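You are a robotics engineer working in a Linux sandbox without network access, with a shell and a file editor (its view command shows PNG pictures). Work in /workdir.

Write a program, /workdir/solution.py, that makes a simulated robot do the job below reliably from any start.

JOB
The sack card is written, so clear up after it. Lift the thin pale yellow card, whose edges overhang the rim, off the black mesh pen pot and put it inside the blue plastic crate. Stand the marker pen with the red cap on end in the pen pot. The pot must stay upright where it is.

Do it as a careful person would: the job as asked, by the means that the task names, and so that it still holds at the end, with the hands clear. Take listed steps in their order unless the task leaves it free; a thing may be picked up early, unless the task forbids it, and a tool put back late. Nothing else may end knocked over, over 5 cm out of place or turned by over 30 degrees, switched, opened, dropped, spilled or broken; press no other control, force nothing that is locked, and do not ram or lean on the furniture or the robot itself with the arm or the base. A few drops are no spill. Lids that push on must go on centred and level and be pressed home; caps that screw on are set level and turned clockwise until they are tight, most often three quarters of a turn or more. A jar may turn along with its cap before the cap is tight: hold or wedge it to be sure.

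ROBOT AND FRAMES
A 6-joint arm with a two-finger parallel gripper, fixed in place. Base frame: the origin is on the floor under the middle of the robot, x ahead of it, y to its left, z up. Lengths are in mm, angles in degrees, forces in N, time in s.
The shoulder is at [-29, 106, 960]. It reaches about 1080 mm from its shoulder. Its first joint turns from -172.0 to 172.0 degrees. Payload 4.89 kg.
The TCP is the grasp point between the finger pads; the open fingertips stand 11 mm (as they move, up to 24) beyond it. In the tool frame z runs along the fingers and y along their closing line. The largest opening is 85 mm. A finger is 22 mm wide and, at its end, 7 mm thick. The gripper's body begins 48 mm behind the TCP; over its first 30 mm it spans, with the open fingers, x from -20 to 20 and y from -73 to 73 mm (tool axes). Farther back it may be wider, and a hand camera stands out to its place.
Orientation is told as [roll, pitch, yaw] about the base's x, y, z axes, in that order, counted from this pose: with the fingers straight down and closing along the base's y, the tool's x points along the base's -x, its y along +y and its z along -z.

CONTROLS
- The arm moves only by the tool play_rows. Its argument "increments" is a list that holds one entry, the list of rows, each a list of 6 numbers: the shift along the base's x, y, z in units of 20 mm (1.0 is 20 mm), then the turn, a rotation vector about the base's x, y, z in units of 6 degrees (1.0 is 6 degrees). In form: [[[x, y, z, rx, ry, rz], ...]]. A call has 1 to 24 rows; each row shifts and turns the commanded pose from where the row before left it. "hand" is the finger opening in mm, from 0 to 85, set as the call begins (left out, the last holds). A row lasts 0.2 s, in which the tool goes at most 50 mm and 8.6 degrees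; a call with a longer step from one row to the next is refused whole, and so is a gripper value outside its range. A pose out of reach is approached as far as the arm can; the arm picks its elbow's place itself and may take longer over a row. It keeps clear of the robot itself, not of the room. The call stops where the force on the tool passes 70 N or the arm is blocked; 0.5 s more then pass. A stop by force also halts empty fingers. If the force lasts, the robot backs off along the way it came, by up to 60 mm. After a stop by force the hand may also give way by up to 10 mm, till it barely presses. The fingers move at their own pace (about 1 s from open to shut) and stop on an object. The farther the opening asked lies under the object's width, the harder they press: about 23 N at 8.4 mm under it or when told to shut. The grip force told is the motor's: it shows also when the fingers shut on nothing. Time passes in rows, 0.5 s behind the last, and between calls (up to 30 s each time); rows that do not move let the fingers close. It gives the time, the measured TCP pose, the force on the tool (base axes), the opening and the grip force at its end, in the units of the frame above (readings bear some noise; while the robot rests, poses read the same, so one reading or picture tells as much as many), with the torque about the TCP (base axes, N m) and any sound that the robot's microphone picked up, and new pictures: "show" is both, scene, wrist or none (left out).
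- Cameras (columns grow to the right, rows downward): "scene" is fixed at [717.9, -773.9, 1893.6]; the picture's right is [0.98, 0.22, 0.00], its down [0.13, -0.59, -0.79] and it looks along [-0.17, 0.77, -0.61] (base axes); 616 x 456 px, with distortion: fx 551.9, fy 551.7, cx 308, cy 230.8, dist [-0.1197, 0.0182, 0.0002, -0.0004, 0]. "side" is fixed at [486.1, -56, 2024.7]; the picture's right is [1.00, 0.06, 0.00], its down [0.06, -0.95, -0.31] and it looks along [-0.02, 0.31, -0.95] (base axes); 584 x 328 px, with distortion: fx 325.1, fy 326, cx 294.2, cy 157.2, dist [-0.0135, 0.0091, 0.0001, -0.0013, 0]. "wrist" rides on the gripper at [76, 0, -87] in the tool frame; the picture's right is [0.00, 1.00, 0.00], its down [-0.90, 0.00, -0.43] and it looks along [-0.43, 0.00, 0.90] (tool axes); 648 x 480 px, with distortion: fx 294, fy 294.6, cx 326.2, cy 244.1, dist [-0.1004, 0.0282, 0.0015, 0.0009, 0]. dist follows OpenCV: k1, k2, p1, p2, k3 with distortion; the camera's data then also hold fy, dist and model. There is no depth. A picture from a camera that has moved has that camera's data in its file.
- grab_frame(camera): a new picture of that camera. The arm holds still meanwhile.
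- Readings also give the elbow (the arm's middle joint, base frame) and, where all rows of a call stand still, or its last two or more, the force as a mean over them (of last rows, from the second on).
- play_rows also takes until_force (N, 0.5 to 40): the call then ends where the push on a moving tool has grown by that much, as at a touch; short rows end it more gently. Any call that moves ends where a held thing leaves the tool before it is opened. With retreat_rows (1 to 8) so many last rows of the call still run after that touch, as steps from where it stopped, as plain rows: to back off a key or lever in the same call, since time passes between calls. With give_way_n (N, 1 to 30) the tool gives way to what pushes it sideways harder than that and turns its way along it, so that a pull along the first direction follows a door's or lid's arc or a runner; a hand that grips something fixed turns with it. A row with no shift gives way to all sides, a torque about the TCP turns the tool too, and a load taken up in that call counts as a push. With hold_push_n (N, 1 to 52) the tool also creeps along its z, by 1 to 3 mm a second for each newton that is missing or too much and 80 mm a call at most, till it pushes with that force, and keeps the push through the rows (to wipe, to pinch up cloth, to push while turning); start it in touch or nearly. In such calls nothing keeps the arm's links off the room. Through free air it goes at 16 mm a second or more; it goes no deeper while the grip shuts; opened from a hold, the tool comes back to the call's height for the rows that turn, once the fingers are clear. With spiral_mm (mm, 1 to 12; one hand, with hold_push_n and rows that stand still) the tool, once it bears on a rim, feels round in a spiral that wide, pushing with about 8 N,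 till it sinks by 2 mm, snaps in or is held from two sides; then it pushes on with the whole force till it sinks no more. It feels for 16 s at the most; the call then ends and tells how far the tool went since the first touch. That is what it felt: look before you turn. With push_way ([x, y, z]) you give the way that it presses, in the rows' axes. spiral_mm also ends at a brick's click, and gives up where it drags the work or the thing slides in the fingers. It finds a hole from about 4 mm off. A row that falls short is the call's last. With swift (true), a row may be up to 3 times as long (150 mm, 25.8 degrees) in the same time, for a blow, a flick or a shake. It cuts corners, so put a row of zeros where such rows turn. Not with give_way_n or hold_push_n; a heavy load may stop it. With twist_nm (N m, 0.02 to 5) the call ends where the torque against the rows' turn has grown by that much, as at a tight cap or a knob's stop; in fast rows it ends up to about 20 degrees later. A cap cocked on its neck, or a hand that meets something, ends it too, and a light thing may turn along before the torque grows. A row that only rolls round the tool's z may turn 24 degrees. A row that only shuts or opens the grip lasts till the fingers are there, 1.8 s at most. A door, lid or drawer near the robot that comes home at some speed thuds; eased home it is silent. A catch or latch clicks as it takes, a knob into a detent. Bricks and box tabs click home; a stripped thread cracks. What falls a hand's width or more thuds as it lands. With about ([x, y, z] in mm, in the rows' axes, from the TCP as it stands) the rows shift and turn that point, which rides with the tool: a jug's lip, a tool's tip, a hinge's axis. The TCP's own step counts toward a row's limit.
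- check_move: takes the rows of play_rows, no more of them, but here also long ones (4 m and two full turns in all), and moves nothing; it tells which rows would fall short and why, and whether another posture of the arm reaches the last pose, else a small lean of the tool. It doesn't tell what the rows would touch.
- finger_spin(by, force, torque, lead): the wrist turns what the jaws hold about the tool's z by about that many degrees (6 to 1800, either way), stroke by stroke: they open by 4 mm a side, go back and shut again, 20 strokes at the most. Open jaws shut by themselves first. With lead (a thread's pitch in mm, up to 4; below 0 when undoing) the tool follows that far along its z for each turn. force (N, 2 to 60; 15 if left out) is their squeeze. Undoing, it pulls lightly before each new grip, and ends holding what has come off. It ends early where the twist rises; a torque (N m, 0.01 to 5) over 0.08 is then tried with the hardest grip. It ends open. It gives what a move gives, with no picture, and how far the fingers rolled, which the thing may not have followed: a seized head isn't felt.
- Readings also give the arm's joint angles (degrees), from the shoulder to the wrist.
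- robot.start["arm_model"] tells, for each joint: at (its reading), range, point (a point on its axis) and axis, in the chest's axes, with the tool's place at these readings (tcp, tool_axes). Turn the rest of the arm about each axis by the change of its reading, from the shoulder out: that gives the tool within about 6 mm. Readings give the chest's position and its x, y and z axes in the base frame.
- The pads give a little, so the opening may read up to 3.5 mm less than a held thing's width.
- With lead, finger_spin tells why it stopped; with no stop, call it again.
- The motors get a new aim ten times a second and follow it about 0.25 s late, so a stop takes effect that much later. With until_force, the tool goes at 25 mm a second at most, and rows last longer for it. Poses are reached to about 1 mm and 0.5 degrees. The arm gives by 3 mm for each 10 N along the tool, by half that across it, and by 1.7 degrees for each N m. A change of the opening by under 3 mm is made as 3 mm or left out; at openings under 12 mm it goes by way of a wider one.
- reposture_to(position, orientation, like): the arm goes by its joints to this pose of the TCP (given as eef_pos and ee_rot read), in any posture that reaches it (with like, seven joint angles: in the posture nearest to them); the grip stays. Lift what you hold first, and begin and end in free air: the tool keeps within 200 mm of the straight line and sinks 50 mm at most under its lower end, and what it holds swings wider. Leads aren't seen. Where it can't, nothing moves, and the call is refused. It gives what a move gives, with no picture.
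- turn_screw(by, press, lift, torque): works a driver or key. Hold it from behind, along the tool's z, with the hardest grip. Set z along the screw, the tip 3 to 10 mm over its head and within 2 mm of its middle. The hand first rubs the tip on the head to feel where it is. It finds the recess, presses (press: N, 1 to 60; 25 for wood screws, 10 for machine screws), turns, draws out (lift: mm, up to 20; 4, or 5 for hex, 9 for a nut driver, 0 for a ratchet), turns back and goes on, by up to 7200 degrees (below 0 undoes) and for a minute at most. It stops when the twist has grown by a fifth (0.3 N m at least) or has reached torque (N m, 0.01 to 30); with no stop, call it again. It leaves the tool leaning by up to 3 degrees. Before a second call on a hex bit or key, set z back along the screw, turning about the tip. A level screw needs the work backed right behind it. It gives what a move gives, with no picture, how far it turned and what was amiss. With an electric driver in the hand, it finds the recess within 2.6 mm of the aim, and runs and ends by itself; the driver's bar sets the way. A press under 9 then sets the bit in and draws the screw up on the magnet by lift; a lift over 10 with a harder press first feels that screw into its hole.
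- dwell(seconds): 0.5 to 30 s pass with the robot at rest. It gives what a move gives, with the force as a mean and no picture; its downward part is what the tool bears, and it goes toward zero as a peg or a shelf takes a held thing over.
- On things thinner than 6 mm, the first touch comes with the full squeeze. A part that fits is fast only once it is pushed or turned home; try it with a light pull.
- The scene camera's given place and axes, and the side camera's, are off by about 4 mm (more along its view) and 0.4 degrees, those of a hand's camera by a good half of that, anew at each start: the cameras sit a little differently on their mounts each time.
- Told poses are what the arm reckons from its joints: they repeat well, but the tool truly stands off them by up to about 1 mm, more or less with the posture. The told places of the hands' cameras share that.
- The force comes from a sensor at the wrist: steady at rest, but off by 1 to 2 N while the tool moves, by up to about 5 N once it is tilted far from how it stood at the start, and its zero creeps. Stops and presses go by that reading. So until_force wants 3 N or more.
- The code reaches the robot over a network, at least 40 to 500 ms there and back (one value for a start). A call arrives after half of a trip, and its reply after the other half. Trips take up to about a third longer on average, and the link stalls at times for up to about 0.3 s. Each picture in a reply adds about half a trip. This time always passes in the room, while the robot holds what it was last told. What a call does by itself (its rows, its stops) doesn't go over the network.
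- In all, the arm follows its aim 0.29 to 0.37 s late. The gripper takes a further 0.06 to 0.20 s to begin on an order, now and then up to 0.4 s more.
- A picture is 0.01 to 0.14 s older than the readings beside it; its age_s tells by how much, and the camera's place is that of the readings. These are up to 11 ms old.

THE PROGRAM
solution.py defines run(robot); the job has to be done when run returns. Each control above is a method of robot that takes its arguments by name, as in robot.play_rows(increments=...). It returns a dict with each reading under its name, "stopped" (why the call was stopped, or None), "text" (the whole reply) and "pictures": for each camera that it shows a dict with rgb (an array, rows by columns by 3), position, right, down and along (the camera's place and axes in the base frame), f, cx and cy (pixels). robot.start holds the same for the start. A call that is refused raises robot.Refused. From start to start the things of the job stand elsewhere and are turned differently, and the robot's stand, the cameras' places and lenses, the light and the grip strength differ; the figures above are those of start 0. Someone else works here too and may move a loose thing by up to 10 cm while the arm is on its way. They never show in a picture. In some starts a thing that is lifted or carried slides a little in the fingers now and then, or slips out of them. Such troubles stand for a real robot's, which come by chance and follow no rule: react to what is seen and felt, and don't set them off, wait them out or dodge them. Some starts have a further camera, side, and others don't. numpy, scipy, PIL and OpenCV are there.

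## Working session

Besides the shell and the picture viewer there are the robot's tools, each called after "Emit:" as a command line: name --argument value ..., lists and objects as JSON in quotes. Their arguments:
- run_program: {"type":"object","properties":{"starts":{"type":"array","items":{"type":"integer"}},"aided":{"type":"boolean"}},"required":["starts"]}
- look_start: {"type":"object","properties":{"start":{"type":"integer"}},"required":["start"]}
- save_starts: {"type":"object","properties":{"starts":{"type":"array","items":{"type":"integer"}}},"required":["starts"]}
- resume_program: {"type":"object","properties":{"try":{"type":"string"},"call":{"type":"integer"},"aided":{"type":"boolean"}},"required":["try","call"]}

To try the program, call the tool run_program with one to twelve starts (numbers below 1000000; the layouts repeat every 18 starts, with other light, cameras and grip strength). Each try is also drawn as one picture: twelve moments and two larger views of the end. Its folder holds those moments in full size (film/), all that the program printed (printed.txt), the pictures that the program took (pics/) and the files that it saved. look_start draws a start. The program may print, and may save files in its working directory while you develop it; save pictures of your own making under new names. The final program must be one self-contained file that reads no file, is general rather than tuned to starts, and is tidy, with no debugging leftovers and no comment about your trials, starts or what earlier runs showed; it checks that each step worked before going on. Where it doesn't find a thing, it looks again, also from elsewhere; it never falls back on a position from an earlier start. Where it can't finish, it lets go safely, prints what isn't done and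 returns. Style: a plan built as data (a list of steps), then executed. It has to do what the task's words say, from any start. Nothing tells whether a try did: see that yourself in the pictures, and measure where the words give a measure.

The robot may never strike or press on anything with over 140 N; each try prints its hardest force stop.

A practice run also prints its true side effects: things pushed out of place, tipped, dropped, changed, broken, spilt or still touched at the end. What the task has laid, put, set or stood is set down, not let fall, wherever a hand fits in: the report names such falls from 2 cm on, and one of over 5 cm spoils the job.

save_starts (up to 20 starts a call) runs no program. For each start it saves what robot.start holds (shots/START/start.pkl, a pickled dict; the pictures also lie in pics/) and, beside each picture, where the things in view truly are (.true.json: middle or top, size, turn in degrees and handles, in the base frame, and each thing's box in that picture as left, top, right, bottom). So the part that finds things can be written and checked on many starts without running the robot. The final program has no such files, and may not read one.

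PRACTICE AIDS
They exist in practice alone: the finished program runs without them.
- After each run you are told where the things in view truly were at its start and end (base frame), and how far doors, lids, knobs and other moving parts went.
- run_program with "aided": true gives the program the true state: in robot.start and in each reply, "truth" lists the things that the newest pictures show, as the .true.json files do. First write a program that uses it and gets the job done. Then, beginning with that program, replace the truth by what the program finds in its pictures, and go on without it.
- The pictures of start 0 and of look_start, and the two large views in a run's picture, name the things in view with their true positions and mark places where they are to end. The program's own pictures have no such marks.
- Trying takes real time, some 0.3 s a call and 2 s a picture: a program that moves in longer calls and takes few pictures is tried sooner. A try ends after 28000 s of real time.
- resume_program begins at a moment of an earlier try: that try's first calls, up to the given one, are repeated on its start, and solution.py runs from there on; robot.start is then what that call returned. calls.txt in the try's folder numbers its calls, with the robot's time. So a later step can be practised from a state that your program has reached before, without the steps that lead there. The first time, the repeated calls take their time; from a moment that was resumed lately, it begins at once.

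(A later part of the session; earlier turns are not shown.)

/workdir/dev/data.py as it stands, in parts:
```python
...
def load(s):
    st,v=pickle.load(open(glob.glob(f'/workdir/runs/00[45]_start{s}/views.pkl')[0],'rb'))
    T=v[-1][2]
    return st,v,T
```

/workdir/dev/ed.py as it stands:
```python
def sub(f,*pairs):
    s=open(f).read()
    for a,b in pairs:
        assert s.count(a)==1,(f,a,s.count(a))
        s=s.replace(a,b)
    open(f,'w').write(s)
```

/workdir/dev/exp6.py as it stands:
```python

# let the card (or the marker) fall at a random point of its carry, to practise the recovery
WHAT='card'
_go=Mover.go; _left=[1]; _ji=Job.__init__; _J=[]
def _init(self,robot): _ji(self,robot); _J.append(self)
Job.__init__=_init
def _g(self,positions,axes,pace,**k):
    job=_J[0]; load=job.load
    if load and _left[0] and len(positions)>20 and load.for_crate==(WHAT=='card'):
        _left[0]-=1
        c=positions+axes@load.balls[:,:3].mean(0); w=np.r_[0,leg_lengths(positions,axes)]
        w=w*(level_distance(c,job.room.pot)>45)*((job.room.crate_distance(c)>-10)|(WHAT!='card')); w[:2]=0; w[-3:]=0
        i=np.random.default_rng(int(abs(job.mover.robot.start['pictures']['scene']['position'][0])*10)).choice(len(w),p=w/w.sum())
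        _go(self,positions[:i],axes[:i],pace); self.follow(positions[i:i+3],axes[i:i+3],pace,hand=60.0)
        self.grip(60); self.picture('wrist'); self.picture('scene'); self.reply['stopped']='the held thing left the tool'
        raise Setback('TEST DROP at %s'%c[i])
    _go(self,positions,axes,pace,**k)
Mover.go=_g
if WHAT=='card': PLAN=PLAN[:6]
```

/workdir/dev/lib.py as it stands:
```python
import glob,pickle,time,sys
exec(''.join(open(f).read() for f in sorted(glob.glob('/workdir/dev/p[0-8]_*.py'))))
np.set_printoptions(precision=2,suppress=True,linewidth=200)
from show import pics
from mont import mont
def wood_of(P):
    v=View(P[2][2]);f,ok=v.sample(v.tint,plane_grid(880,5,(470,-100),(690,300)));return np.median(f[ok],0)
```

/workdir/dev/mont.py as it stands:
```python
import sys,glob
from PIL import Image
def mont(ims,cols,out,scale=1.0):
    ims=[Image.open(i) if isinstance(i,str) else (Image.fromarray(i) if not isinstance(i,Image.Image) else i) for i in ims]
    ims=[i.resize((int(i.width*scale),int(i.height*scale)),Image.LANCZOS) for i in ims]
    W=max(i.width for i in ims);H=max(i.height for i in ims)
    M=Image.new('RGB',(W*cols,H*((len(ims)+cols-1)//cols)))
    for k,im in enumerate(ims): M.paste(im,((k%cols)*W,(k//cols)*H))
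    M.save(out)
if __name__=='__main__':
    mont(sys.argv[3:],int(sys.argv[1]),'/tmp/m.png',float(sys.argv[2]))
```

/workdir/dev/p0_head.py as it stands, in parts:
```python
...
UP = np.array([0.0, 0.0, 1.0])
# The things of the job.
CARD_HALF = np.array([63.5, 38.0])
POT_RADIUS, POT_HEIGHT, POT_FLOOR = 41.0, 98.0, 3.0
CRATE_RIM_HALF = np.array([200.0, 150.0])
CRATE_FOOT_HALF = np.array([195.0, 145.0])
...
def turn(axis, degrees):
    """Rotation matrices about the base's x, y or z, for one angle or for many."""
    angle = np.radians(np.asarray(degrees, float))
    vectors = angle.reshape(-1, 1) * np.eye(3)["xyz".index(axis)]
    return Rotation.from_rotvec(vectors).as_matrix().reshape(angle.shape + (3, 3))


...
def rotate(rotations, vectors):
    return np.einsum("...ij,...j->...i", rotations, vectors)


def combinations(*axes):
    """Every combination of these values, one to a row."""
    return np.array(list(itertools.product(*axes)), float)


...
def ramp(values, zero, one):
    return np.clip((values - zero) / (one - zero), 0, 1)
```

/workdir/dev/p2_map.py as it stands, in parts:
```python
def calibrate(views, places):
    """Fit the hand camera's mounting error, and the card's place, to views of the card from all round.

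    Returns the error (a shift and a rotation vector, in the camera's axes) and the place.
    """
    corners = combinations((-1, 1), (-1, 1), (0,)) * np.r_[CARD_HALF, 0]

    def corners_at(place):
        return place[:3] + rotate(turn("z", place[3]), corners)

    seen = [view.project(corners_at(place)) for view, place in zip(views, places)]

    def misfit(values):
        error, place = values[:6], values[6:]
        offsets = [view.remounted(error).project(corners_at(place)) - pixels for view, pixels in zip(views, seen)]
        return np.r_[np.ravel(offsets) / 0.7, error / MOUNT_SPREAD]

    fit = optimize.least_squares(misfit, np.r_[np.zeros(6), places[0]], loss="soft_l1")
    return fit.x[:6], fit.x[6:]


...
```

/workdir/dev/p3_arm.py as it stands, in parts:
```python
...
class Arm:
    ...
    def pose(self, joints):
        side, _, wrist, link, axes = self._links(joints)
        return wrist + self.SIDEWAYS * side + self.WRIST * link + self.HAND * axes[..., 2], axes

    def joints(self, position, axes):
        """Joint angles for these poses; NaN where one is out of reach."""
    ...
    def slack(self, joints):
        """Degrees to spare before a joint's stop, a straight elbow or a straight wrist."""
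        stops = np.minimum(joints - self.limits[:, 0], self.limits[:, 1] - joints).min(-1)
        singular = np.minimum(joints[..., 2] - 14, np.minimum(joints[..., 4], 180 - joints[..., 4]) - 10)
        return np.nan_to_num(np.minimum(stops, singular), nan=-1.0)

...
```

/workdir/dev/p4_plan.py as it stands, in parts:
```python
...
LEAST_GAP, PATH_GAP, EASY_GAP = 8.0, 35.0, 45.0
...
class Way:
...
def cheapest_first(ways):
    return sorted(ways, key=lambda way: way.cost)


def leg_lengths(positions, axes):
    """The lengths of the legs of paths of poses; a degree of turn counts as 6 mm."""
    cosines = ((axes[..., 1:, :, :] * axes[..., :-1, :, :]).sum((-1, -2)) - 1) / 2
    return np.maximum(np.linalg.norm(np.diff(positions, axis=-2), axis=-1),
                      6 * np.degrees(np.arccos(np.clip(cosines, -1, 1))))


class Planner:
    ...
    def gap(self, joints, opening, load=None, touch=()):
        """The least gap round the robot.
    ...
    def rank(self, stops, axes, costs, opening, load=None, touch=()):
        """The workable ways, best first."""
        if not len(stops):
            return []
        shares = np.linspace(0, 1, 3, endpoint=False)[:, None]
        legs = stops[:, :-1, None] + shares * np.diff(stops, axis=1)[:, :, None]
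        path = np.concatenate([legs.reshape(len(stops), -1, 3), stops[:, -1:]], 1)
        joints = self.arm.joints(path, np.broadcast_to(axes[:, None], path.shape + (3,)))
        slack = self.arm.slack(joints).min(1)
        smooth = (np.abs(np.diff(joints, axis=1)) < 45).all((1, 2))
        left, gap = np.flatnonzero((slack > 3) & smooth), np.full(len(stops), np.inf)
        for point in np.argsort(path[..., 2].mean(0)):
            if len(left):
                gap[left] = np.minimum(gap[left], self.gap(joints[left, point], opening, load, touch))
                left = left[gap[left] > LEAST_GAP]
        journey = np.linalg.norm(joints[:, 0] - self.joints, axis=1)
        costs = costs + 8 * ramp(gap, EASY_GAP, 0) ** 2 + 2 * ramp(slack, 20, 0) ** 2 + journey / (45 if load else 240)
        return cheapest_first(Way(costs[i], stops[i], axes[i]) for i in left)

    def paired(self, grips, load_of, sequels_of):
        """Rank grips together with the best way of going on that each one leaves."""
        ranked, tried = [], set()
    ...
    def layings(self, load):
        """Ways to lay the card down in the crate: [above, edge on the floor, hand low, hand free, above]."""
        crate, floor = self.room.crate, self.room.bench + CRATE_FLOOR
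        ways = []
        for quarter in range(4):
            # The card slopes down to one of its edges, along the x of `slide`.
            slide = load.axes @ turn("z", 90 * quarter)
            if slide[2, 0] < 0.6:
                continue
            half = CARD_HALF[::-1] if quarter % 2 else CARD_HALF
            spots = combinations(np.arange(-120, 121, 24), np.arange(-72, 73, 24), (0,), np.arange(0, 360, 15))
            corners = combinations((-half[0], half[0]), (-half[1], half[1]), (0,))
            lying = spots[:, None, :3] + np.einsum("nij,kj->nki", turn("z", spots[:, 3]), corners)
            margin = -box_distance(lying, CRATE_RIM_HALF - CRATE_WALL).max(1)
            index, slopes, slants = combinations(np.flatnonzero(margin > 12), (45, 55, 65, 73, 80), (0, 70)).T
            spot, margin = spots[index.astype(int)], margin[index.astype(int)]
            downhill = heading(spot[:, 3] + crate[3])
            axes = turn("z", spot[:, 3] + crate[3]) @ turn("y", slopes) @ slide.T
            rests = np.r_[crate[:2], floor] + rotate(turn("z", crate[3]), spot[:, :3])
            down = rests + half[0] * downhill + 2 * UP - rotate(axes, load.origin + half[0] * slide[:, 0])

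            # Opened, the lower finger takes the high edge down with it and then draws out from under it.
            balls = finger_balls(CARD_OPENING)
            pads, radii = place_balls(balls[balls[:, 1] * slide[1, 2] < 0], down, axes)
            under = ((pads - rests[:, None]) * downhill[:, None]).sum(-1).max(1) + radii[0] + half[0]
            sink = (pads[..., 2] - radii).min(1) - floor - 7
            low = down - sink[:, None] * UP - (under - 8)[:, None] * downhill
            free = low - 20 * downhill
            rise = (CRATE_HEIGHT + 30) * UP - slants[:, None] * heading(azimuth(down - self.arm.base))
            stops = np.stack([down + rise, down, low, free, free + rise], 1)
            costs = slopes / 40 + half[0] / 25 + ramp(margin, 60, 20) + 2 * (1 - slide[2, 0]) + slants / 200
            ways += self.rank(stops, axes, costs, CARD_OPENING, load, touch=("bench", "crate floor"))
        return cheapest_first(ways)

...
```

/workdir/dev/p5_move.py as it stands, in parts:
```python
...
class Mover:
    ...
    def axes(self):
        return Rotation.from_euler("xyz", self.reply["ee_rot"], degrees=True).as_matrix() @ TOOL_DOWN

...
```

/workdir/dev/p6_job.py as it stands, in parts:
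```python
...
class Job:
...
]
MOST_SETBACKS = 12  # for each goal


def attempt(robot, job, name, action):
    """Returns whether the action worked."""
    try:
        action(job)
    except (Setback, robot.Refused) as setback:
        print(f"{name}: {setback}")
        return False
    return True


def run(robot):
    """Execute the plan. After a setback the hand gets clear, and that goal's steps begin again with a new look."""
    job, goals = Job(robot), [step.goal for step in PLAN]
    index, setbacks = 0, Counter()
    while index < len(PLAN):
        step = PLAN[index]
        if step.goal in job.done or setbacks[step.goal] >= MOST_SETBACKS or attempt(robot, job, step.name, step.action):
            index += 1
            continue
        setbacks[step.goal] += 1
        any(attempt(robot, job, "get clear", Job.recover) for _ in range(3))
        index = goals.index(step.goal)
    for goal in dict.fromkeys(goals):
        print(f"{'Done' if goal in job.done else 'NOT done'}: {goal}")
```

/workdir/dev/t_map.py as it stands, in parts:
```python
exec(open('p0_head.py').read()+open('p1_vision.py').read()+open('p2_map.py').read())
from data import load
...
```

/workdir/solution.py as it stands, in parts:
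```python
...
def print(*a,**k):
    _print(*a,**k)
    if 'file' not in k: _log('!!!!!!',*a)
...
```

```bash
cd /workdir/dev; python3 - <<'E'
from ed import sub
sub('p4_plan.py',('''        journey = np.linalg.norm(joints[:, 0] - self.joints, axis=1)
        costs = costs + 8 * ramp(gap, EASY_GAP, 0) ** 2 + 2 * ramp(slack, 20, 0) ** 2 + journey / (45 if load else 240)
''','''        journey = np.linalg.norm(joints[:, 0] - self.joints, axis=1)
        if load:
            ends = np.stack(np.broadcast_arrays(self.joints, joints[:, 0]), 1)
            journey = 2 * journey + 1.5 * leg_lengths(*self.arm.pose(ends))[:, 0]
        costs = costs + 8 * ramp(gap, EASY_GAP, 0) ** 2 + 2 * ramp(slack, 20, 0) ** 2 + journey / 240
'''))
E
timeout 570 python3 t_plan.py | paste - - | sed 's/  */ /g; s/PINCH //; s/GRIP/|/; s/ s[0-9]* / /g; s/(len[0-9]* out[0-9]* z[0-9]* g[-0-9]*) LAY/LAY/'
```

```text
0 c13.0 az-5 dip18 g35 LAY 257 c8.7 az-54 dip60 g36 slope65 (len819 out240 z1128 g38) 	 | c4.9 az-59 dip69 g47 STAND 75 c4.4 az102 dip20 g45 (len637 out637 z1155 g33) 11.2
1 c13.3 az-24 dip18 g42 LAY 513 c9.5 az-7 dip72 g33 slope80 (len560 out450 z1131 g43) 	 | c5.2 az88 dip69 g44 STAND 114 c4.8 az-48 dip20 g40 (len692 out692 z1146 g33) 11.9
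2 c13.2 az102 dip6 g38 LAY 24 c10.6 az99 dip64 g24 slope65 (len2188 out1959 z1249 g52) 	 | c8.6 az-158 dip89 g37 STAND 68 c7.5 az12 dip8 g24 (len525 out525 z1144 g32) 8.1
3 c11.2 az-5 dip6 g45 LAY 526 c8.1 az-25 dip70 g37 slope73 (len645 out275 z1205 g51) 	 | STROKE 8 c5.6 az-9 dip70 g18 [-75. 12. 0.] 9.8
4 c14.0 az72 dip18 g42 LAY 32 c10.1 az61 dip71 g24 slope73 (len609 out484 z1256 g77) 	 | c6.7 az20 dip69 g47 STAND 88 c5.4 az119 dip20 g45 (len820 out820 z1118 g33) 12.1
5 c10.7 az-24 dip18 g39 LAY 1347 c6.9 az-2 dip72 g35 slope73 (len563 out180 z1192 g14) 	 | c6.9 az94 dip49 g36 STAND 60 c5.4 az-12 dip40 g35 (len718 out718 z1114 g32) 15.2
6 c11.7 az18 dip6 g43 LAY 150 c8.6 az3 dip72 g35 slope73 (len526 out243 z1130 g34) 	 | c5.4 az-6 dip70 g47 STAND 95 c4.8 az119 dip20 g45 (len709 out709 z1181 g33) 11.3
7 c10.4 az119 dip6 g39 LAY 225 c7.8 az109 dip67 g37 slope73 (len473 out308 z1178 g46) 	 | c4.7 az-82 dip69 g42 STAND 118 c4.3 az102 dip20 g45 (len665 out665 z1217 g33) 12.0
8 c12.4 az-5 dip11 g32 LAY 283 c8.7 az16 dip72 g32 slope73 (len554 out204 z1241 g38) 	 | c9.9 az160 dip77 g18 STAND 84 c5.2 az6 dip10 g33 (len577 out577 z1088 g32) 13.2
9 c10.8 az138 dip6 g32 LAY 443 c7.9 az155 dip70 g35 slope73 (len519 out420 z1176 g42) 	 | c8.0 az-105 dip80 g22 STAND 97 c5.4 az84 dip9 g31 (len610 out610 z1169 g24) 10.2
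10 c10.7 az-12 dip11 g38 LAY 1826 c7.3 az-34 dip64 g35 slope65 (len374 out225 z1128 g40) 	 | c11.2 az31 dip80 g22 STAND 69 c8.1 az0 dip9 g31 (len1003 out1003 z1143 g19) 14.8
11 c18.4 az24 dip18 g28 LAY 3 c13.8 az6 dip63 g10 slope65 (len697 out623 z1128 g28) 	 | c6.6 az-96 dip69 g47 STAND 83 c6.3 az29 dip20 g27 (len657 out657 z1112 g25) 7.4
12 c12.5 az96 dip6 g37 LAY 62 c10.2 az98 dip66 g27 slope73 (len677 out486 z1248 g73) 	 | c6.2 az-5 dip69 g47 STAND 91 c4.9 az114 dip20 g45 (len683 out683 z1209 g31) 8.3
13 c14.9 az-5 dip11 g19 LAY 122 c9.2 az-19 dip64 g30 slope65 (len550 out467 z1128 g-1) 	 | STROKE 10 c4.2 az0 dip89 g50 [40. -4. 0.] 8.5
14 c17.3 az89 dip18 g45 LAY 4 c13.2 az-1 dip64 g15 slope65 (len856 out310 z1304 g45) 	 | c6.3 az126 dip80 g47 STAND 84 c5.7 az-5 dip9 g31 (len656 out656 z1115 g33) 9.3
15 c11.3 az-18 dip18 g38 LAY 964 c7.5 az-11 dip72 g35 slope73 (len470 out253 z1130 g44) 	 | c5.8 az64 dip60 g44 STAND 131 c5.0 az-72 dip29 g35 (len722 out722 z1121 g33) 15.0
16 c11.5 az114 dip11 g31 LAY 237 c8.2 az162 dip79 g33 slope80 (len526 out301 z1131 g35) 	 | c7.6 az-98 dip80 g25 STAND 66 c5.5 az102 dip9 g31 (len651 out651 z1178 g33) 11.1
17 c12.6 az-41 dip18 g35 LAY 1024 c8.6 az-64 dip49 g39 slope54 (len1909 out1654 z1144 g40) 	 | c9.8 az-156 dip90 g27 STAND 45 c7.5 az12 dip8 g24 (len540 out540 z1137 g32) 14.1
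```

```bash
cd /workdir/dev; python3 - <<'E'
from ed import sub
sub('p4_plan.py',('''        journey = np.linalg.norm(joints[:, 0] - self.joints, axis=1)
        if load:
            ends = np.stack(np.broadcast_arrays(self.joints, joints[:, 0]), 1)
            journey = 2 * journey + 1.5 * leg_lengths(*self.arm.pose(ends))[:, 0]
        costs = costs + 8 * ramp(gap, EASY_GAP, 0) ** 2 + 2 * ramp(slack, 20, 0) ** 2 + journey / 240
        return cheapest_first(Way(costs[i], stops[i], axes[i]) for i in left)
''','''        journey = self.joints + np.linspace(0, 1, 6)[:, None] * (joints[left, :1] - self.joints)
        costs = (costs[left] + 8 * ramp(gap[left], EASY_GAP, 0) ** 2 + 2 * ramp(slack[left], 20, 0) ** 2
                 + leg_lengths(*self.arm.pose(journey)).sum(1) / (170 if load else 1200))
        return cheapest_first(map(Way, costs, stops[left], axes[left]))
'''))
E
timeout 570 python3 t_plan.py | paste - - | sed 's/  */ /g; s/PINCH //; s/GRIP/|/; s/ s[0-9]* / /g; s/(len[0-9]* out[0-9]* z[0-9]* g[-0-9]*) LAY/LAY/'
```

```text
0 c11.2 az-5 dip18 g35 LAY 257 c7.1 az-54 dip60 g36 slope65 (len819 out240 z1128 g38) 	 | c3.9 az-59 dip69 g47 STAND 75 c3.4 az108 dip20 g45 (len636 out636 z1153 g33) 10.5
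1 c11.9 az-24 dip18 g42 LAY 513 c8.3 az7 dip72 g31 slope80 (len601 out476 z1131 g40) 	 | c4.2 az88 dip69 g44 STAND 114 c3.7 az-42 dip20 g45 (len709 out709 z1152 g33) 11.7
2 c13.1 az-66 dip6 g24 LAY 65 c8.8 az-16 dip71 g27 slope80 (len497 out467 z1185 g29) 	 | c7.4 az-158 dip89 g37 STAND 68 c6.3 az18 dip8 g24 (len528 out528 z1147 g32) 8.2
3 c10.1 az12 dip11 g41 LAY 236 c7.0 az91 dip70 g37 slope73 (len617 out376 z1226 g60) 	 | STROKE 8 c5.6 az-9 dip70 g18 [-75. 12. 0.] 9.5
4 c12.9 az72 dip18 g42 LAY 32 c8.9 az61 dip71 g24 slope73 (len609 out484 z1256 g77) 	 | c5.3 az20 dip69 g47 STAND 88 c4.1 az119 dip20 g45 (len820 out820 z1118 g33) 11.3
5 c9.8 az-24 dip18 g39 LAY 1347 c6.0 az-2 dip72 g34 slope73 (len550 out185 z1186 g14) 	 | c6.0 az94 dip49 g36 STAND 60 c4.4 az-12 dip40 g35 (len718 out718 z1114 g32) 13.3
6 c10.4 az18 dip6 g43 LAY 150 c7.5 az3 dip72 g35 slope73 (len526 out243 z1130 g34) 	 | c4.5 az-6 dip70 g47 STAND 95 c3.7 az119 dip20 g45 (len709 out709 z1181 g33) 10.0
7 c10.1 az119 dip6 g39 LAY 225 c7.2 az109 dip67 g37 slope73 (len466 out331 z1173 g45) 	 | c4.0 az-82 dip69 g42 STAND 118 c3.5 az102 dip20 g45 (len665 out665 z1217 g33) 10.9
8 c11.4 az-5 dip11 g37 LAY 578 c8.0 az-13 dip72 g31 slope73 (len443 out251 z1130 g42) 	 | c8.7 az160 dip77 g18 STAND 84 c3.9 az12 dip10 g33 (len569 out569 z1083 g33) 12.6
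9 c10.5 az138 dip6 g32 LAY 443 c7.4 az155 dip70 g35 slope73 (len519 out420 z1176 g42) 	 | c7.2 az-83 dip57 g29 STAND 152 c3.2 az53 dip29 g66 (len644 out644 z1085 g31) 9.3
10 c9.5 az-12 dip11 g38 LAY 1826 c6.3 az-34 dip64 g34 slope65 (len487 out235 z1217 g57) 	 | c9.8 az31 dip80 g22 STAND 69 c6.5 az0 dip9 g31 (len1003 out1003 z1143 g19) 13.5
11 c17.2 az24 dip18 g28 LAY 3 c12.6 az6 dip63 g10 slope65 (len697 out623 z1128 g28) 	 | c5.4 az-96 dip69 g47 STAND 83 c5.1 az24 dip20 g27 (len670 out670 z1115 g26) 7.0
12 c11.6 az96 dip6 g37 LAY 62 c9.3 az113 dip66 g32 slope73 (len616 out383 z1138 g54) 	 | c4.9 az-5 dip69 g47 STAND 91 c3.8 az114 dip20 g45 (len683 out683 z1209 g31) 7.6
13 c13.7 az-5 dip11 g19 LAY 122 c8.1 az-19 dip64 g30 slope65 (len550 out467 z1128 g-1) 	 | STROKE 10 c4.2 az0 dip89 g59 [40. -4. 0.] 7.9
14 c16.5 az89 dip18 g45 LAY 4 c12.4 az15 dip72 g14 slope73 (len908 out281 z1141 g45) 	 | c5.2 az126 dip80 g47 STAND 84 c4.4 az-5 dip9 g31 (len656 out656 z1115 g33) 7.7
15 c10.3 az-18 dip18 g38 LAY 964 c6.6 az-11 dip72 g35 slope73 (len470 out253 z1130 g44) 	 | c5.1 az64 dip69 g47 STAND 109 c4.4 az-24 dip20 g42 (len745 out745 z1107 g32) 14.2
16 c10.7 az114 dip11 g31 LAY 237 c7.4 az162 dip79 g33 slope80 (len526 out301 z1131 g35) 	 | c6.7 az-98 dip80 g25 STAND 66 c4.5 az48 dip9 g31 (len596 out596 z1197 g33) 9.8
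17 c12.0 az-59 dip18 g30 LAY 1368 c7.3 az26 dip79 g34 slope80 (len660 out403 z1214 g33) 	 | c8.7 az-156 dip90 g27 STAND 45 c6.4 az12 dip8 g24 (len540 out540 z1137 g32) 11.9
```

```bash
cd /workdir/dev; python3 - <<'E'
from ed import sub
sub('p4_plan.py',('''        for quarter in range(4):
            # The card slopes down to one of its edges, along the x of `slide`.
            slide = load.axes @ turn("z", 90 * quarter)
            if slide[2, 0] < 0.6:
                continue
            half = CARD_HALF[::-1] if quarter % 2 else CARD_HALF
''','''        for spin in sorted(range(0, 360, 30), key=lambda spin: spin % 90):
            # The card slopes down along the x of `slide`: to an edge or, where room is short, to a corner.
            slide, corners = load.axes @ turn("z", spin), CARD_CORNERS @ turn("z", spin)
            if slide[2, 0] < 0.6 or (spin % 90 and len(ways) > 30):
                continue
            reach = corners[:, 0].max()
'''),
("            corners = combinations((-half[0], half[0]), (-half[1], half[1]), (0,))\n",""),
("rests + half[0] * downhill + 2 * UP - rotate(axes, load.origin + half[0] * slide[:, 0])","rests + reach * downhill + 2 * UP - rotate(axes, load.origin + reach * slide[:, 0])"),
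("radii[0] + half[0]\n","radii[0] + reach\n"),
("slopes / 40 + half[0] / 25 +","slopes / 40 + reach / 25 + (spin % 90 > 0) +"))
sub('p2_map.py',("    corners = combinations((-1, 1), (-1, 1), (0,)) * np.r_[CARD_HALF, 0]\n\n",""),("rotate(turn(\"z\", place[3]), corners)","rotate(turn(\"z\", place[3]), CARD_CORNERS)"))
sub('p0_head.py',("CARD_HALF = np.array([63.5, 38.0])\n","CARD_HALF = np.array([63.5, 38.0])\nCARD_CORNERS = np.array([[x * CARD_HALF[0], y * CARD_HALF[1], 0] for x in (-1, 1) for y in (-1, 1)])\n"))
sub('p6_job.py',('''MOST_SETBACKS = 12  # for each goal


def attempt(robot, job, name, action):
    """Returns whether the action worked."""
    try:
        action(job)
    except (Setback, robot.Refused) as setback:
        print(f"{name}: {setback}")
        return False
    return True
''','''MOST_SETBACKS, MOST_ALIKE = 14, 4  # a goal is given up after so many setbacks in all, or of one kind


def attempt(robot, job, name, action):
    """Returns what went wrong, or None."""
    try:
        action(job)
    except (Setback, robot.Refused) as setback:
        print(f"{name}: {setback}")
        return "slip" if job.mover.dropped else f"{name}: {setback}"
    return None


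def hopeless(setbacks):
    return sum(setbacks.values()) >= MOST_SETBACKS or any(n >= MOST_ALIKE for kind, n in setbacks.items() if kind != "slip")
'''),
('''    index, setbacks = 0, Counter()
''','''    index, setbacks = 0, {goal: Counter() for goal in goals}
'''),
('''        if step.goal in job.done or setbacks[step.goal] >= MOST_SETBACKS or attempt(robot, job, step.name, step.action):
            index += 1
            continue
        setbacks[step.goal] += 1
        any(attempt(robot, job, "get clear", Job.recover) for _ in range(3))
        index = goals.index(step.goal)
    for goal in dict.fromkeys(goals):
''','''        index += 1
        if step.goal in job.done or hopeless(setbacks[step.goal]):
            continue
        setback = attempt(robot, job, step.name, step.action)
        if setback:
            setbacks[step.goal][setback] += 1
            for _ in range(3):
                if not attempt(robot, job, "get clear", Job.recover):
                    break
            index = goals.index(step.goal)
    for goal in setbacks:
'''))
E
timeout 570 python3 t_plan.py 11 14 2 4 | paste - - | sed 's/  */ /g; s/PINCH //; s/GRIP.*)//;  s/(len[0-9]* out[0-9]* z[0-9]* g[-0-9]*) LAY/LAY/'; sed -i 's/_left=\[1\]/_left=[2]/; s/\*10))\.choice/*10)+_left[0]).choice/' exp6.py; ./build.sh; cat exp6.py >> ../solution.py
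```

```text
11 c17.2 az24 dip18 g28 s11 LAY 3 c12.6 az6 dip63 g10 s19 slope65 (len697 out623 z1128 g28) 	  21.1
14 c16.5 az89 dip18 g45 s8 LAY 4 c12.4 az15 dip72 g14 s6 slope73 (len908 out281 z1141 g45) 	  21.6
2 c13.1 az-66 dip6 g24 s18 LAY 65 c8.8 az-16 dip71 g27 s8 slope80 (len497 out467 z1185 g29) 	  21.2
4 c12.9 az72 dip18 g42 s8 LAY 32 c8.9 az61 dip71 g24 s11 slope73 (len609 out484 z1256 g77) 	  26.0
```

Emit:
run_program --starts '[1,6,11,14,15,16,17,22]' --aided true

```text
start 1: the program ran to its end; ended at 346 s after 198 calls; force stops 0; side effects: none; picture: runs/019_start1/film.png
truly, at the start (base frame, mm): sack card middle [584.0, -16.0, 978.0], turned -100.0 degrees; plastic crate middle [654.0, 544.0, 965.0], turned 3.0 degrees; marker pen middle [493.0, 160.0, 889.0], turned -92.0 degrees; pen pot middle [584.0, -16.0, 929.0], turned -100.0 degrees; cardboard box front flap middle [742.0, 50.0, 1087.0], turned to 6.0 degrees (shut -90.0, open 60.0)
truly, at the end (base frame, mm): sack card middle [676.0, -8.0, 880.0], turned -74.0 degrees; plastic crate middle [654.0, 544.0, 965.0], turned 3.0 degrees; marker pen middle [493.0, 160.0, 889.0], turned -92.0 degrees; pen pot middle [584.0, -16.0, 929.0], turned -100.0 degrees; cardboard box front flap middle [742.0, 50.0, 1087.0], turned to 6.0 degrees (shut -90.0, open 60.0); cardboard box right flap middle [828.0, -66.0, 1083.0], turned to 5.0 degrees (shut -90.0, open 60.0); cardboard box middle [828.0, 50.0, 961.0], turned -90.0 degrees; label roll middle [629.0, -200.0, 932.0], turned 0.0 degrees; cardboard box left flap middle [828.0, 167.0, 1083.0], turned to 7.0 degrees (shut -90.0, open 60.0); cardboard box back flap middle [913.0, 50.0, 1088.0], turned to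 4.0 degrees (shut -90.0, open 60.0); label roll middle [679.0, -310.0, 932.0], turned 0.0 degrees; sponge middle [778.0, -270.0, 896.0]; spray bottle trigger middle [948.0, -233.0, 1105.0], turned to -0.0 degrees (shut 0.0, open 20.0); spray bottle middle [948.0, -270.0, 1015.0], turned -90.0 degrees
truly, parts that move: cardboard box front flap turns from -90 (shut) to 60 (open) degrees: 6 at the start, 6 to 6 on the way, 6 at the end; cardboard box left flap turns from -90 (shut) to 60 (open) degrees: 7 at the start, 7 to 7 on the way, 7 at the end; cardboard box right flap turns from -90 (shut) to 60 (open) degrees: 5 at the start, 5 to 5 on the way, 5 at the end; cardboard box back flap turns from -90 (shut) to 60 (open) degrees: 4 at the start, 4 to 4 on the way, 4 at the end; spray bottle trigger turns from 0 (shut) to 20 (open) degrees: -0 at the start, -0 to -0 on the way, -0 at the end
lay the card down: TEST DROP at [ 600.6  196.8 1131.3]
make sure that the card overhangs: there is no room to draw the card to the bench's edge
make sure that the card overhangs: there is no room to draw the card to the bench's edge
make sure that the card overhangs: there is no room to draw the card to the bench's edge
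make sure that the card overhangs: there is no room to draw the card to the bench's edge
NOT done: put the card inside the crate

start 6: the program ran to its end; ended at 303 s after 162 calls; force stops 0; side effects: sack card was dropped, not set down; sack card was let fall 45 cm into its place; picture: runs/019_start6/film.png
truly, at the start (base frame, mm): sack card middle [440.0, 453.0, 978.0], turned 107.0 degrees; plastic crate middle [626.0, 696.0, 965.0], turned -180.0 degrees; marker pen middle [512.0, 263.0, 889.0], turned 173.0 degrees; pen pot middle [440.0, 453.0, 929.0], turned 107.0 degrees
truly, at the end (base frame, mm): sack card middle [588.0, 266.0, 890.0], turned -69.0 degrees; plastic crate middle [626.0, 696.0, 965.0], turned -180.0 degrees; marker pen middle [509.0, 239.0, 889.0], turned 173.0 degrees; pen pot middle [440.0, 453.0, 929.0], turned 107.0 degrees; cardboard box front flap middle [692.0, 150.0, 1087.0], turned to 6.0 degrees (shut -90.0, open 60.0); cardboard box left flap middle [778.0, 267.0, 1083.0], turned to 7.0 degrees (shut -90.0, open 60.0); cardboard box middle [778.0, 150.0, 961.0], turned -90.0 degrees; cardboard box back flap middle [863.0, 150.0, 1088.0], turned to 4.0 degrees (shut -90.0, open 60.0); cardboard box right flap middle [778.0, 34.0, 1083.0], turned to 5.0 degrees (shut -90.0, open 60.0); label roll middle [498.0, -23.0, 932.0], turned 0.0 degrees; wrapped tape roll middle [910.0, 450.0, 928.0], turned 0.0 degrees; label roll middle [548.0, -133.0, 932.0], turned 0.0 degrees
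truly, parts that move: cardboard box front flap turns from -90 (shut) to 60 (open) degrees: 6 at the start, 6 to 6 on the way, 6 at the end; cardboard box left flap turns from -90 (shut) to 60 (open) degrees: 7 at the start, 7 to 7 on the way, 7 at the end; cardboard box right flap turns from -90 (shut) to 60 (open) degrees: 5 at the start, 5 to 5 on the way, 5 at the end; cardboard box back flap turns from -90 (shut) to 60 (open) degrees: 4 at the start, 4 to 4 on the way, 4 at the end
lay the card down: TEST DROP at [ 476.9  492.1 1373.8]
make sure that the card overhangs: there is no room to draw the card to the bench's edge
make sure that the card overhangs: there is no room to draw the card to the bench's edge
make sure that the card overhangs: there is no room to draw the card to the bench's edge
make sure that the card overhangs: there is no room to draw the card to the bench's edge
NOT done: put the card inside the crate

start 11: the program ran to its end; ended at 812 s after 310 calls; force stops 0; side effects: mug broken; picture: runs/019_start11/film.png
truly, at the start (base frame, mm): sack card middle [614.0, 29.0, 978.0], turned 106.0 degrees; plastic crate middle [808.0, 664.0, 965.0], turned -12.0 degrees; marker pen middle [458.0, 61.0, 889.0], turned 84.0 degrees; pen pot middle [614.0, 29.0, 929.0], turned 106.0 degrees
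truly, at the end (base frame, mm): sack card middle [733.0, 738.0, 892.0], turned 52.0 degrees; plastic crate middle [808.0, 664.0, 965.0], turned -12.0 degrees; marker pen middle [458.0, 61.0, 889.0], turned 84.0 degrees; pen pot middle [614.0, 29.0, 929.0], turned 106.0 degrees
truly, parts that move: cardboard box front flap turns from -90 (shut) to 60 (open) degrees: 6 at the start, 6 to 6 on the way, 6 at the end; cardboard box left flap turns from -90 (shut) to 60 (open) degrees: 7 at the start, 7 to 7 on the way, 7 at the end; cardboard box right flap turns from -90 (shut) to 60 (open) degrees: 5 at the start, 5 to 5 on the way, 5 at the end; cardboard box back flap turns from -90 (shut) to 60 (open) degrees: 4 at the start, 4 to 4 on the way, 4 at the end; spray bottle trigger turns from 0 (shut) to 20 (open) degrees: -0 at the start, -0 to -0 on the way, -0 at the end; right supplies bench drawer slides from 0 (shut) to 385 (open) mm: 0 at the start, 0 to 0 on the way, 0 at the end; light switch rocker turns from -7 (shut) to 7 (open) degrees: 7 at the start, 7 to 7 on the way, 7 at the end
lay the card down: TEST DROP at [ 568.4   44.  1100.8]
lay the card down: TEST DROP at [ 527.1 -294.5 1115.2]
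Done: put the card inside the crate

start 14: the program ran to its end; ended at 559 s after 352 calls; force stops 0; side effects: sack card on the floor; picture: runs/019_start14/film.png
truly, at the start (base frame, mm): sack card middle [549.0, 372.0, 978.0], turned 178.0 degrees; plastic crate middle [774.0, 669.0, 965.0], turned -6.0 degrees; marker pen middle [612.0, 179.0, 889.0], turned -54.0 degrees; pen pot middle [549.0, 372.0, 929.0], turned 178.0 degrees
truly, at the end (base frame, mm): sack card middle [206.0, 505.0, 0.0], turned 40.0 degrees; plastic crate middle [774.0, 669.0, 965.0], turned -6.0 degrees; marker pen middle [612.0, 179.0, 889.0], turned -54.0 degrees; pen pot middle [549.0, 372.0, 929.0], turned 178.0 degrees; cardboard box left flap middle [878.0, 217.0, 1083.0], turned to 7.0 degrees (shut -90.0, open 60.0)
truly, parts that move: cardboard box front flap turns from -90 (shut) to 60 (open) degrees: 6 at the start, 6 to 6 on the way, 6 at the end; cardboard box left flap turns from -90 (shut) to 60 (open) degrees: 7 at the start, 7 to 7 on the way, 7 at the end; cardboard box right flap turns from -90 (shut) to 60 (open) degrees: 5 at the start, 5 to 5 on the way, 5 at the end; cardboard box back flap turns from -90 (shut) to 60 (open) degrees: 4 at the start, 4 to 4 on the way, 4 at the end; left supplies bench drawer slides from 0 (shut) to 385 (open) mm: 0 at the start, 0 to 0 on the way, 0 at the end; spray bottle trigger turns from 0 (shut) to 20 (open) degrees: -0 at the start, -0 to -0 on the way, -0 at the end
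lay the card down: TEST DROP at [ 620.9  504.3 1133.3]
lay the card down: TEST DROP at [ 509.8  464.7 1094.4]
find the card: the card was not found
find the card: the card was not found
find the card: the card was not found
find the card: the card was not found
NOT done: put the card inside the crate

start 15: the program ran to its end; ended at 448 s after 250 calls; force stops 0; side effects: none; picture: runs/019_start15/film.png
truly, at the start (base frame, mm): sack card middle [484.0, 142.0, 978.0], turned 66.0 degrees; plastic crate middle [567.0, 551.0, 965.0], turned -121.0 degrees; marker pen middle [596.0, 62.0, 889.0], turned -116.0 degrees; pen pot middle [484.0, 142.0, 929.0], turned 66.0 degrees; cardboard box front flap middle [692.0, 150.0, 1087.0], turned to 6.0 degrees (shut -90.0, open 60.0)
truly, at the end (base frame, mm): sack card middle [584.0, 458.0, 892.0], turned -114.0 degrees; plastic crate middle [567.0, 551.0, 965.0], turned -121.0 degrees; marker pen middle [596.0, 62.0, 889.0], turned -116.0 degrees; pen pot middle [484.0, 142.0, 929.0], turned 66.0 degrees; cardboard box left flap middle [778.0, 267.0, 1083.0], turned to 7.0 degrees (shut -90.0, open 60.0); cardboard box front flap middle [692.0, 150.0, 1087.0], turned to 6.0 degrees (shut -90.0, open 60.0)
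truly, parts that move: cardboard box front flap turns from -90 (shut) to 60 (open) degrees: 6 at the start, 6 to 6 on the way, 6 at the end; cardboard box left flap turns from -90 (shut) to 60 (open) degrees: 7 at the start, 7 to 7 on the way, 7 at the end; cardboard box right flap turns from -90 (shut) to 60 (open) degrees: 5 at the start, 5 to 5 on the way, 5 at the end; cardboard box back flap turns from -90 (shut) to 60 (open) degrees: 4 at the start, 4 to 4 on the way, 4 at the end; left supplies bench drawer slides from 0 (shut) to 385 (open) mm: 0 at the start, 0 to 0 on the way, 0 at the end
lay the card down: TEST DROP at [ 501.6  261.  1129.9]
pinch the card and lift it: stopped in row 8: the held thing left the tool; the commanded pose is now the measured one
lay the card down: TEST DROP at [ 431.9  355.1 1131. ]
Done: put the card inside the crate

start 16: the program ran to its end; ended at 368 s after 278 calls; force stops 0; side effects: sack card was dropped, not set down; sack card was let fall 24 cm into its place; picture: runs/019_start16/film.png
truly, at the start (base frame, mm): sack card middle [525.0, 303.0, 978.0], turned 21.0 degrees; plastic crate middle [654.0, 594.0, 965.0], turned 86.0 degrees; marker pen middle [567.0, 144.0, 889.0], turned 82.0 degrees; pen pot middle [525.0, 303.0, 929.0], turned 21.0 degrees; cardboard box front flap middle [692.0, 150.0, 1087.0], turned to 6.0 degrees (shut -90.0, open 60.0)
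truly, at the end (base frame, mm): sack card middle [494.0, 343.0, 941.0], turned -48.0 degrees; plastic crate middle [654.0, 594.0, 965.0], turned 86.0 degrees; marker pen middle [567.0, 144.0, 889.0], turned 82.0 degrees; pen pot middle [525.0, 303.0, 929.0], turned 21.0 degrees; cardboard box left flap middle [778.0, 267.0, 1083.0], turned to 7.0 degrees (shut -90.0, open 60.0); wrapped tape roll middle [910.0, 450.0, 928.0], turned 0.0 degrees
truly, parts that move: cardboard box front flap turns from -90 (shut) to 60 (open) degrees: 6 at the start, 6 to 6 on the way, 6 at the end; cardboard box left flap turns from -90 (shut) to 60 (open) degrees: 7 at the start, 7 to 7 on the way, 7 at the end; cardboard box right flap turns from -90 (shut) to 60 (open) degrees: 5 at the start, 5 to 5 on the way, 5 at the end; cardboard box back flap turns from -90 (shut) to 60 (open) degrees: 4 at the start, 4 to 4 on the way, 4 at the end; spray bottle trigger turns from 0 (shut) to 20 (open) degrees: -0 at the start, -0 to -0 on the way, -0 at the end
lay the card down: TEST DROP at [ 530.8  376.9 1180.1]
find the card: the card was not found
find the card: the card was not found
find the card: the card was not found
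find the card: the card was not found
NOT done: put the card inside the crate

start 17: the program ran to its end; ended at 582 s after 267 calls; force stops 0; side effects: none; picture: runs/019_start17/film.png
truly, at the start (base frame, mm): sack card middle [626.0, -64.0, 978.0], turned 26.0 degrees; plastic crate middle [589.0, 521.0, 965.0], turned 80.0 degrees; marker pen middle [476.0, -71.0, 889.0], turned 24.0 degrees; pen pot middle [626.0, -64.0, 929.0], turned 26.0 degrees; cardboard box front flap middle [742.0, 50.0, 1087.0], turned to 6.0 degrees (shut -90.0, open 60.0)
truly, at the end (base frame, mm): sack card middle [626.0, 442.0, 892.0], turned -103.0 degrees; plastic crate middle [589.0, 521.0, 965.0], turned 80.0 degrees; marker pen middle [476.0, -71.0, 889.0], turned 24.0 degrees; pen pot middle [626.0, -64.0, 929.0], turned 26.0 degrees
truly, parts that move: cardboard box front flap turns from -90 (shut) to 60 (open) degrees: 6 at the start, 6 to 6 on the way, 6 at the end; cardboard box left flap turns from -90 (shut) to 60 (open) degrees: 7 at the start, 7 to 7 on the way, 7 at the end; cardboard box right flap turns from -90 (shut) to 60 (open) degrees: 5 at the start, 5 to 5 on the way, 5 at the end; cardboard box back flap turns from -90 (shut) to 60 (open) degrees: 4 at the start, 4 to 4 on the way, 4 at the end; spray bottle trigger turns from 0 (shut) to 20 (open) degrees: -0 at the start, -0 to -0 on the way, -0 at the end; left supplies bench drawer slides from 0 (shut) to 385 (open) mm: 0 at the start, 0 to 0 on the way, 0 at the end
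lay the card down: TEST DROP at [ 602.    93.2 1155. ]
pinch the card and lift it: stopped in row 10: the held thing left the tool; the commanded pose is now the measured one
lay the card down: TEST DROP at [ 599.9  280.2 1216.2]
Done: put the card inside the crate

start 22: the program ran to its end; ended at 338 s after 179 calls; force stops 0; side effects: sack card was dropped, not set down; sack card was let fall 23 cm into its place; picture: runs/019_start22/film.png
truly, at the start (base frame, mm): sack card middle [538.0, 285.0, 978.0], turned 154.0 degrees; plastic crate middle [701.0, 636.0, 965.0], turned 156.0 degrees; marker pen middle [549.0, 133.0, 889.0], turned -160.0 degrees; pen pot middle [538.0, 285.0, 929.0], turned 154.0 degrees
truly, at the end (base frame, mm): sack card middle [756.0, 567.0, 892.0], turned 66.0 degrees; plastic crate middle [701.0, 636.0, 965.0], turned 156.0 degrees; marker pen middle [549.0, 133.0, 889.0], turned -160.0 degrees; pen pot middle [538.0, 285.0, 929.0], turned 154.0 degrees; cardboard box left flap middle [878.0, 267.0, 1083.0], turned to 7.0 degrees (shut -90.0, open 60.0)
truly, parts that move: cardboard box front flap turns from -90 (shut) to 60 (open) degrees: 6 at the start, 6 to 6 on the way, 6 at the end; cardboard box left flap turns from -90 (shut) to 60 (open) degrees: 7 at the start, 7 to 7 on the way, 7 at the end; cardboard box right flap turns from -90 (shut) to 60 (open) degrees: 5 at the start, 5 to 5 on the way, 5 at the end; cardboard box back flap turns from -90 (shut) to 60 (open) degrees: 4 at the start, 4 to 4 on the way, 4 at the end; left supplies bench drawer slides from 0 (shut) to 385 (open) mm: 0 at the start, 0 to 0 on the way, 0 at the end
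lay the card down: TEST DROP at [ 721.   463.5 1215.5]
pinch the card and lift it: stopped in row 6: the held thing left the tool; the commanded pose is now the measured one
lay the card down: TEST DROP at [ 684.6  490.7 1135. ]
Done: put the card inside the crate
```

```bash
cd /workdir; ls; ls dev; wc -l dev/p*.py; cat dev/build.sh; cat dev/lg.sh dev/lg2.sh dev/sm.sh dev/show.py
```

```text
dev
pics
runs
shots
solution.py
start0
build.sh
data.py
ed.py
exp1.py
exp2.py
exp3.py
exp4.py
exp5.py
exp6.py
held.py
kin0.py
lg.sh
lg2.sh
lib.py
maps.pkl
mont.py
mot0.py
old
old2
p0_head.py
p1_vision.py
p2_map.py
p3_arm.py
p4_plan.py
p5_move.py
p6_job.py
p9_debug.py
show.py
sm.sh
t_col.py
t_hand.py
t_map.py
t_map2.py
t_plan.py
t_pot.py
t_rt.py
t_stand.py
t_stereo.py
t_vis.py
t_watch.py
v_cam.py
   90 dev/p0_head.py
  239 dev/p1_vision.py
   84 dev/p2_map.py
  223 dev/p3_arm.py
  373 dev/p4_plan.py
  110 dev/p5_move.py
  355 dev/p6_job.py
   97 dev/p9_debug.py
 1571 total
#!/bin/bash
cd /workdir/dev
cat p[0-8]_*.py > /workdir/solution.py
[ "$1" = final ] || cat p9_debug.py >> /workdir/solution.py
python3 -c "import ast;ast.parse(open('/workdir/solution.py').read())"
#!/bin/bash
# lg.sh RUN FROM [MAXLINES]
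F='label roll|pic |cardboard box (b|r|l)|spray|sponge|tape|^ *$'
sed -n "/$2/,\$p" /workdir/runs/$1/log.txt | grep -vE "$F" | grep -vE "survey:|find (crate|pot|marker) [45]|way to look" | sed -E "s/'//g; s/ +/ /g; s/; the commanded.*//; s/\/set_out:[0-9]+//; s/stopped in //; s/the force on the tool changed.*/touch/; s/\{\} //; s/TRUTH/T/; s/ [0-9.]+s$//" | cut -c1-140 | head -${3:-60}
#!/bin/bash
# lg2.sh RUN FROM N : compact log
sed -n "/$2/,\$p" /workdir/runs/$1/log.txt | grep -E "TRUTH (sack|marker|pen|plastic)|find (card|marker) |way |!!!|hold_push|CHECK|SEEN|REFUSED|ROUTE|hand': 0.0" | grep -vE "find marker 4|has_moved False|set_out.*hand" | sed -E "s/'//g; s/ +/ /g; s/; the commanded.*//; s/\/set_out:[0-9]+//; s/stopped in //; s/TRUTH (sack|marker|pen|plastic) /T /; s/ [0-9.]+s$//; s/\{hold_push.*\}//; s/ g [0-9.]+ *$//; s/draw the card to the benchs edge/draw/" | cut -c1-120 | head -${3:-60}
#!/bin/bash
# sm.sh PREFIX : short summary of logs
for d in /workdir/runs/$1*; do echo "== $(basename $d)"; grep -hE "ROUTE|REFUSED|SEEN|#[1-9]|!!!|stays (True|False) score 0\.[2-7]|has_moved True|card_area|red_over|way (get at|draw)" $d/log.txt | grep -v "Done:" | sed -E "s/ +/ /g; s/; the commanded.*//; s/\/set_out:[0-9]+//; s/CHECK //; s/ROUTE //" | cut -c1-110 | paste -sd'|' ; done
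import sys,pickle,glob
from mont import mont
def pics(run): return pickle.load(open(f'/workdir/runs/{run}/pics.pkl','rb'))
if __name__=='__main__':
    out=[]
    for a in sys.argv[3:]:
        run,idx=a.split(':');st,P=pics(run)
        out+=[P[int(i)][2]['rgb'] for i in idx.split(',')]
    mont(out,int(sys.argv[1]),'/tmp/m.png',float(sys.argv[2]))
```

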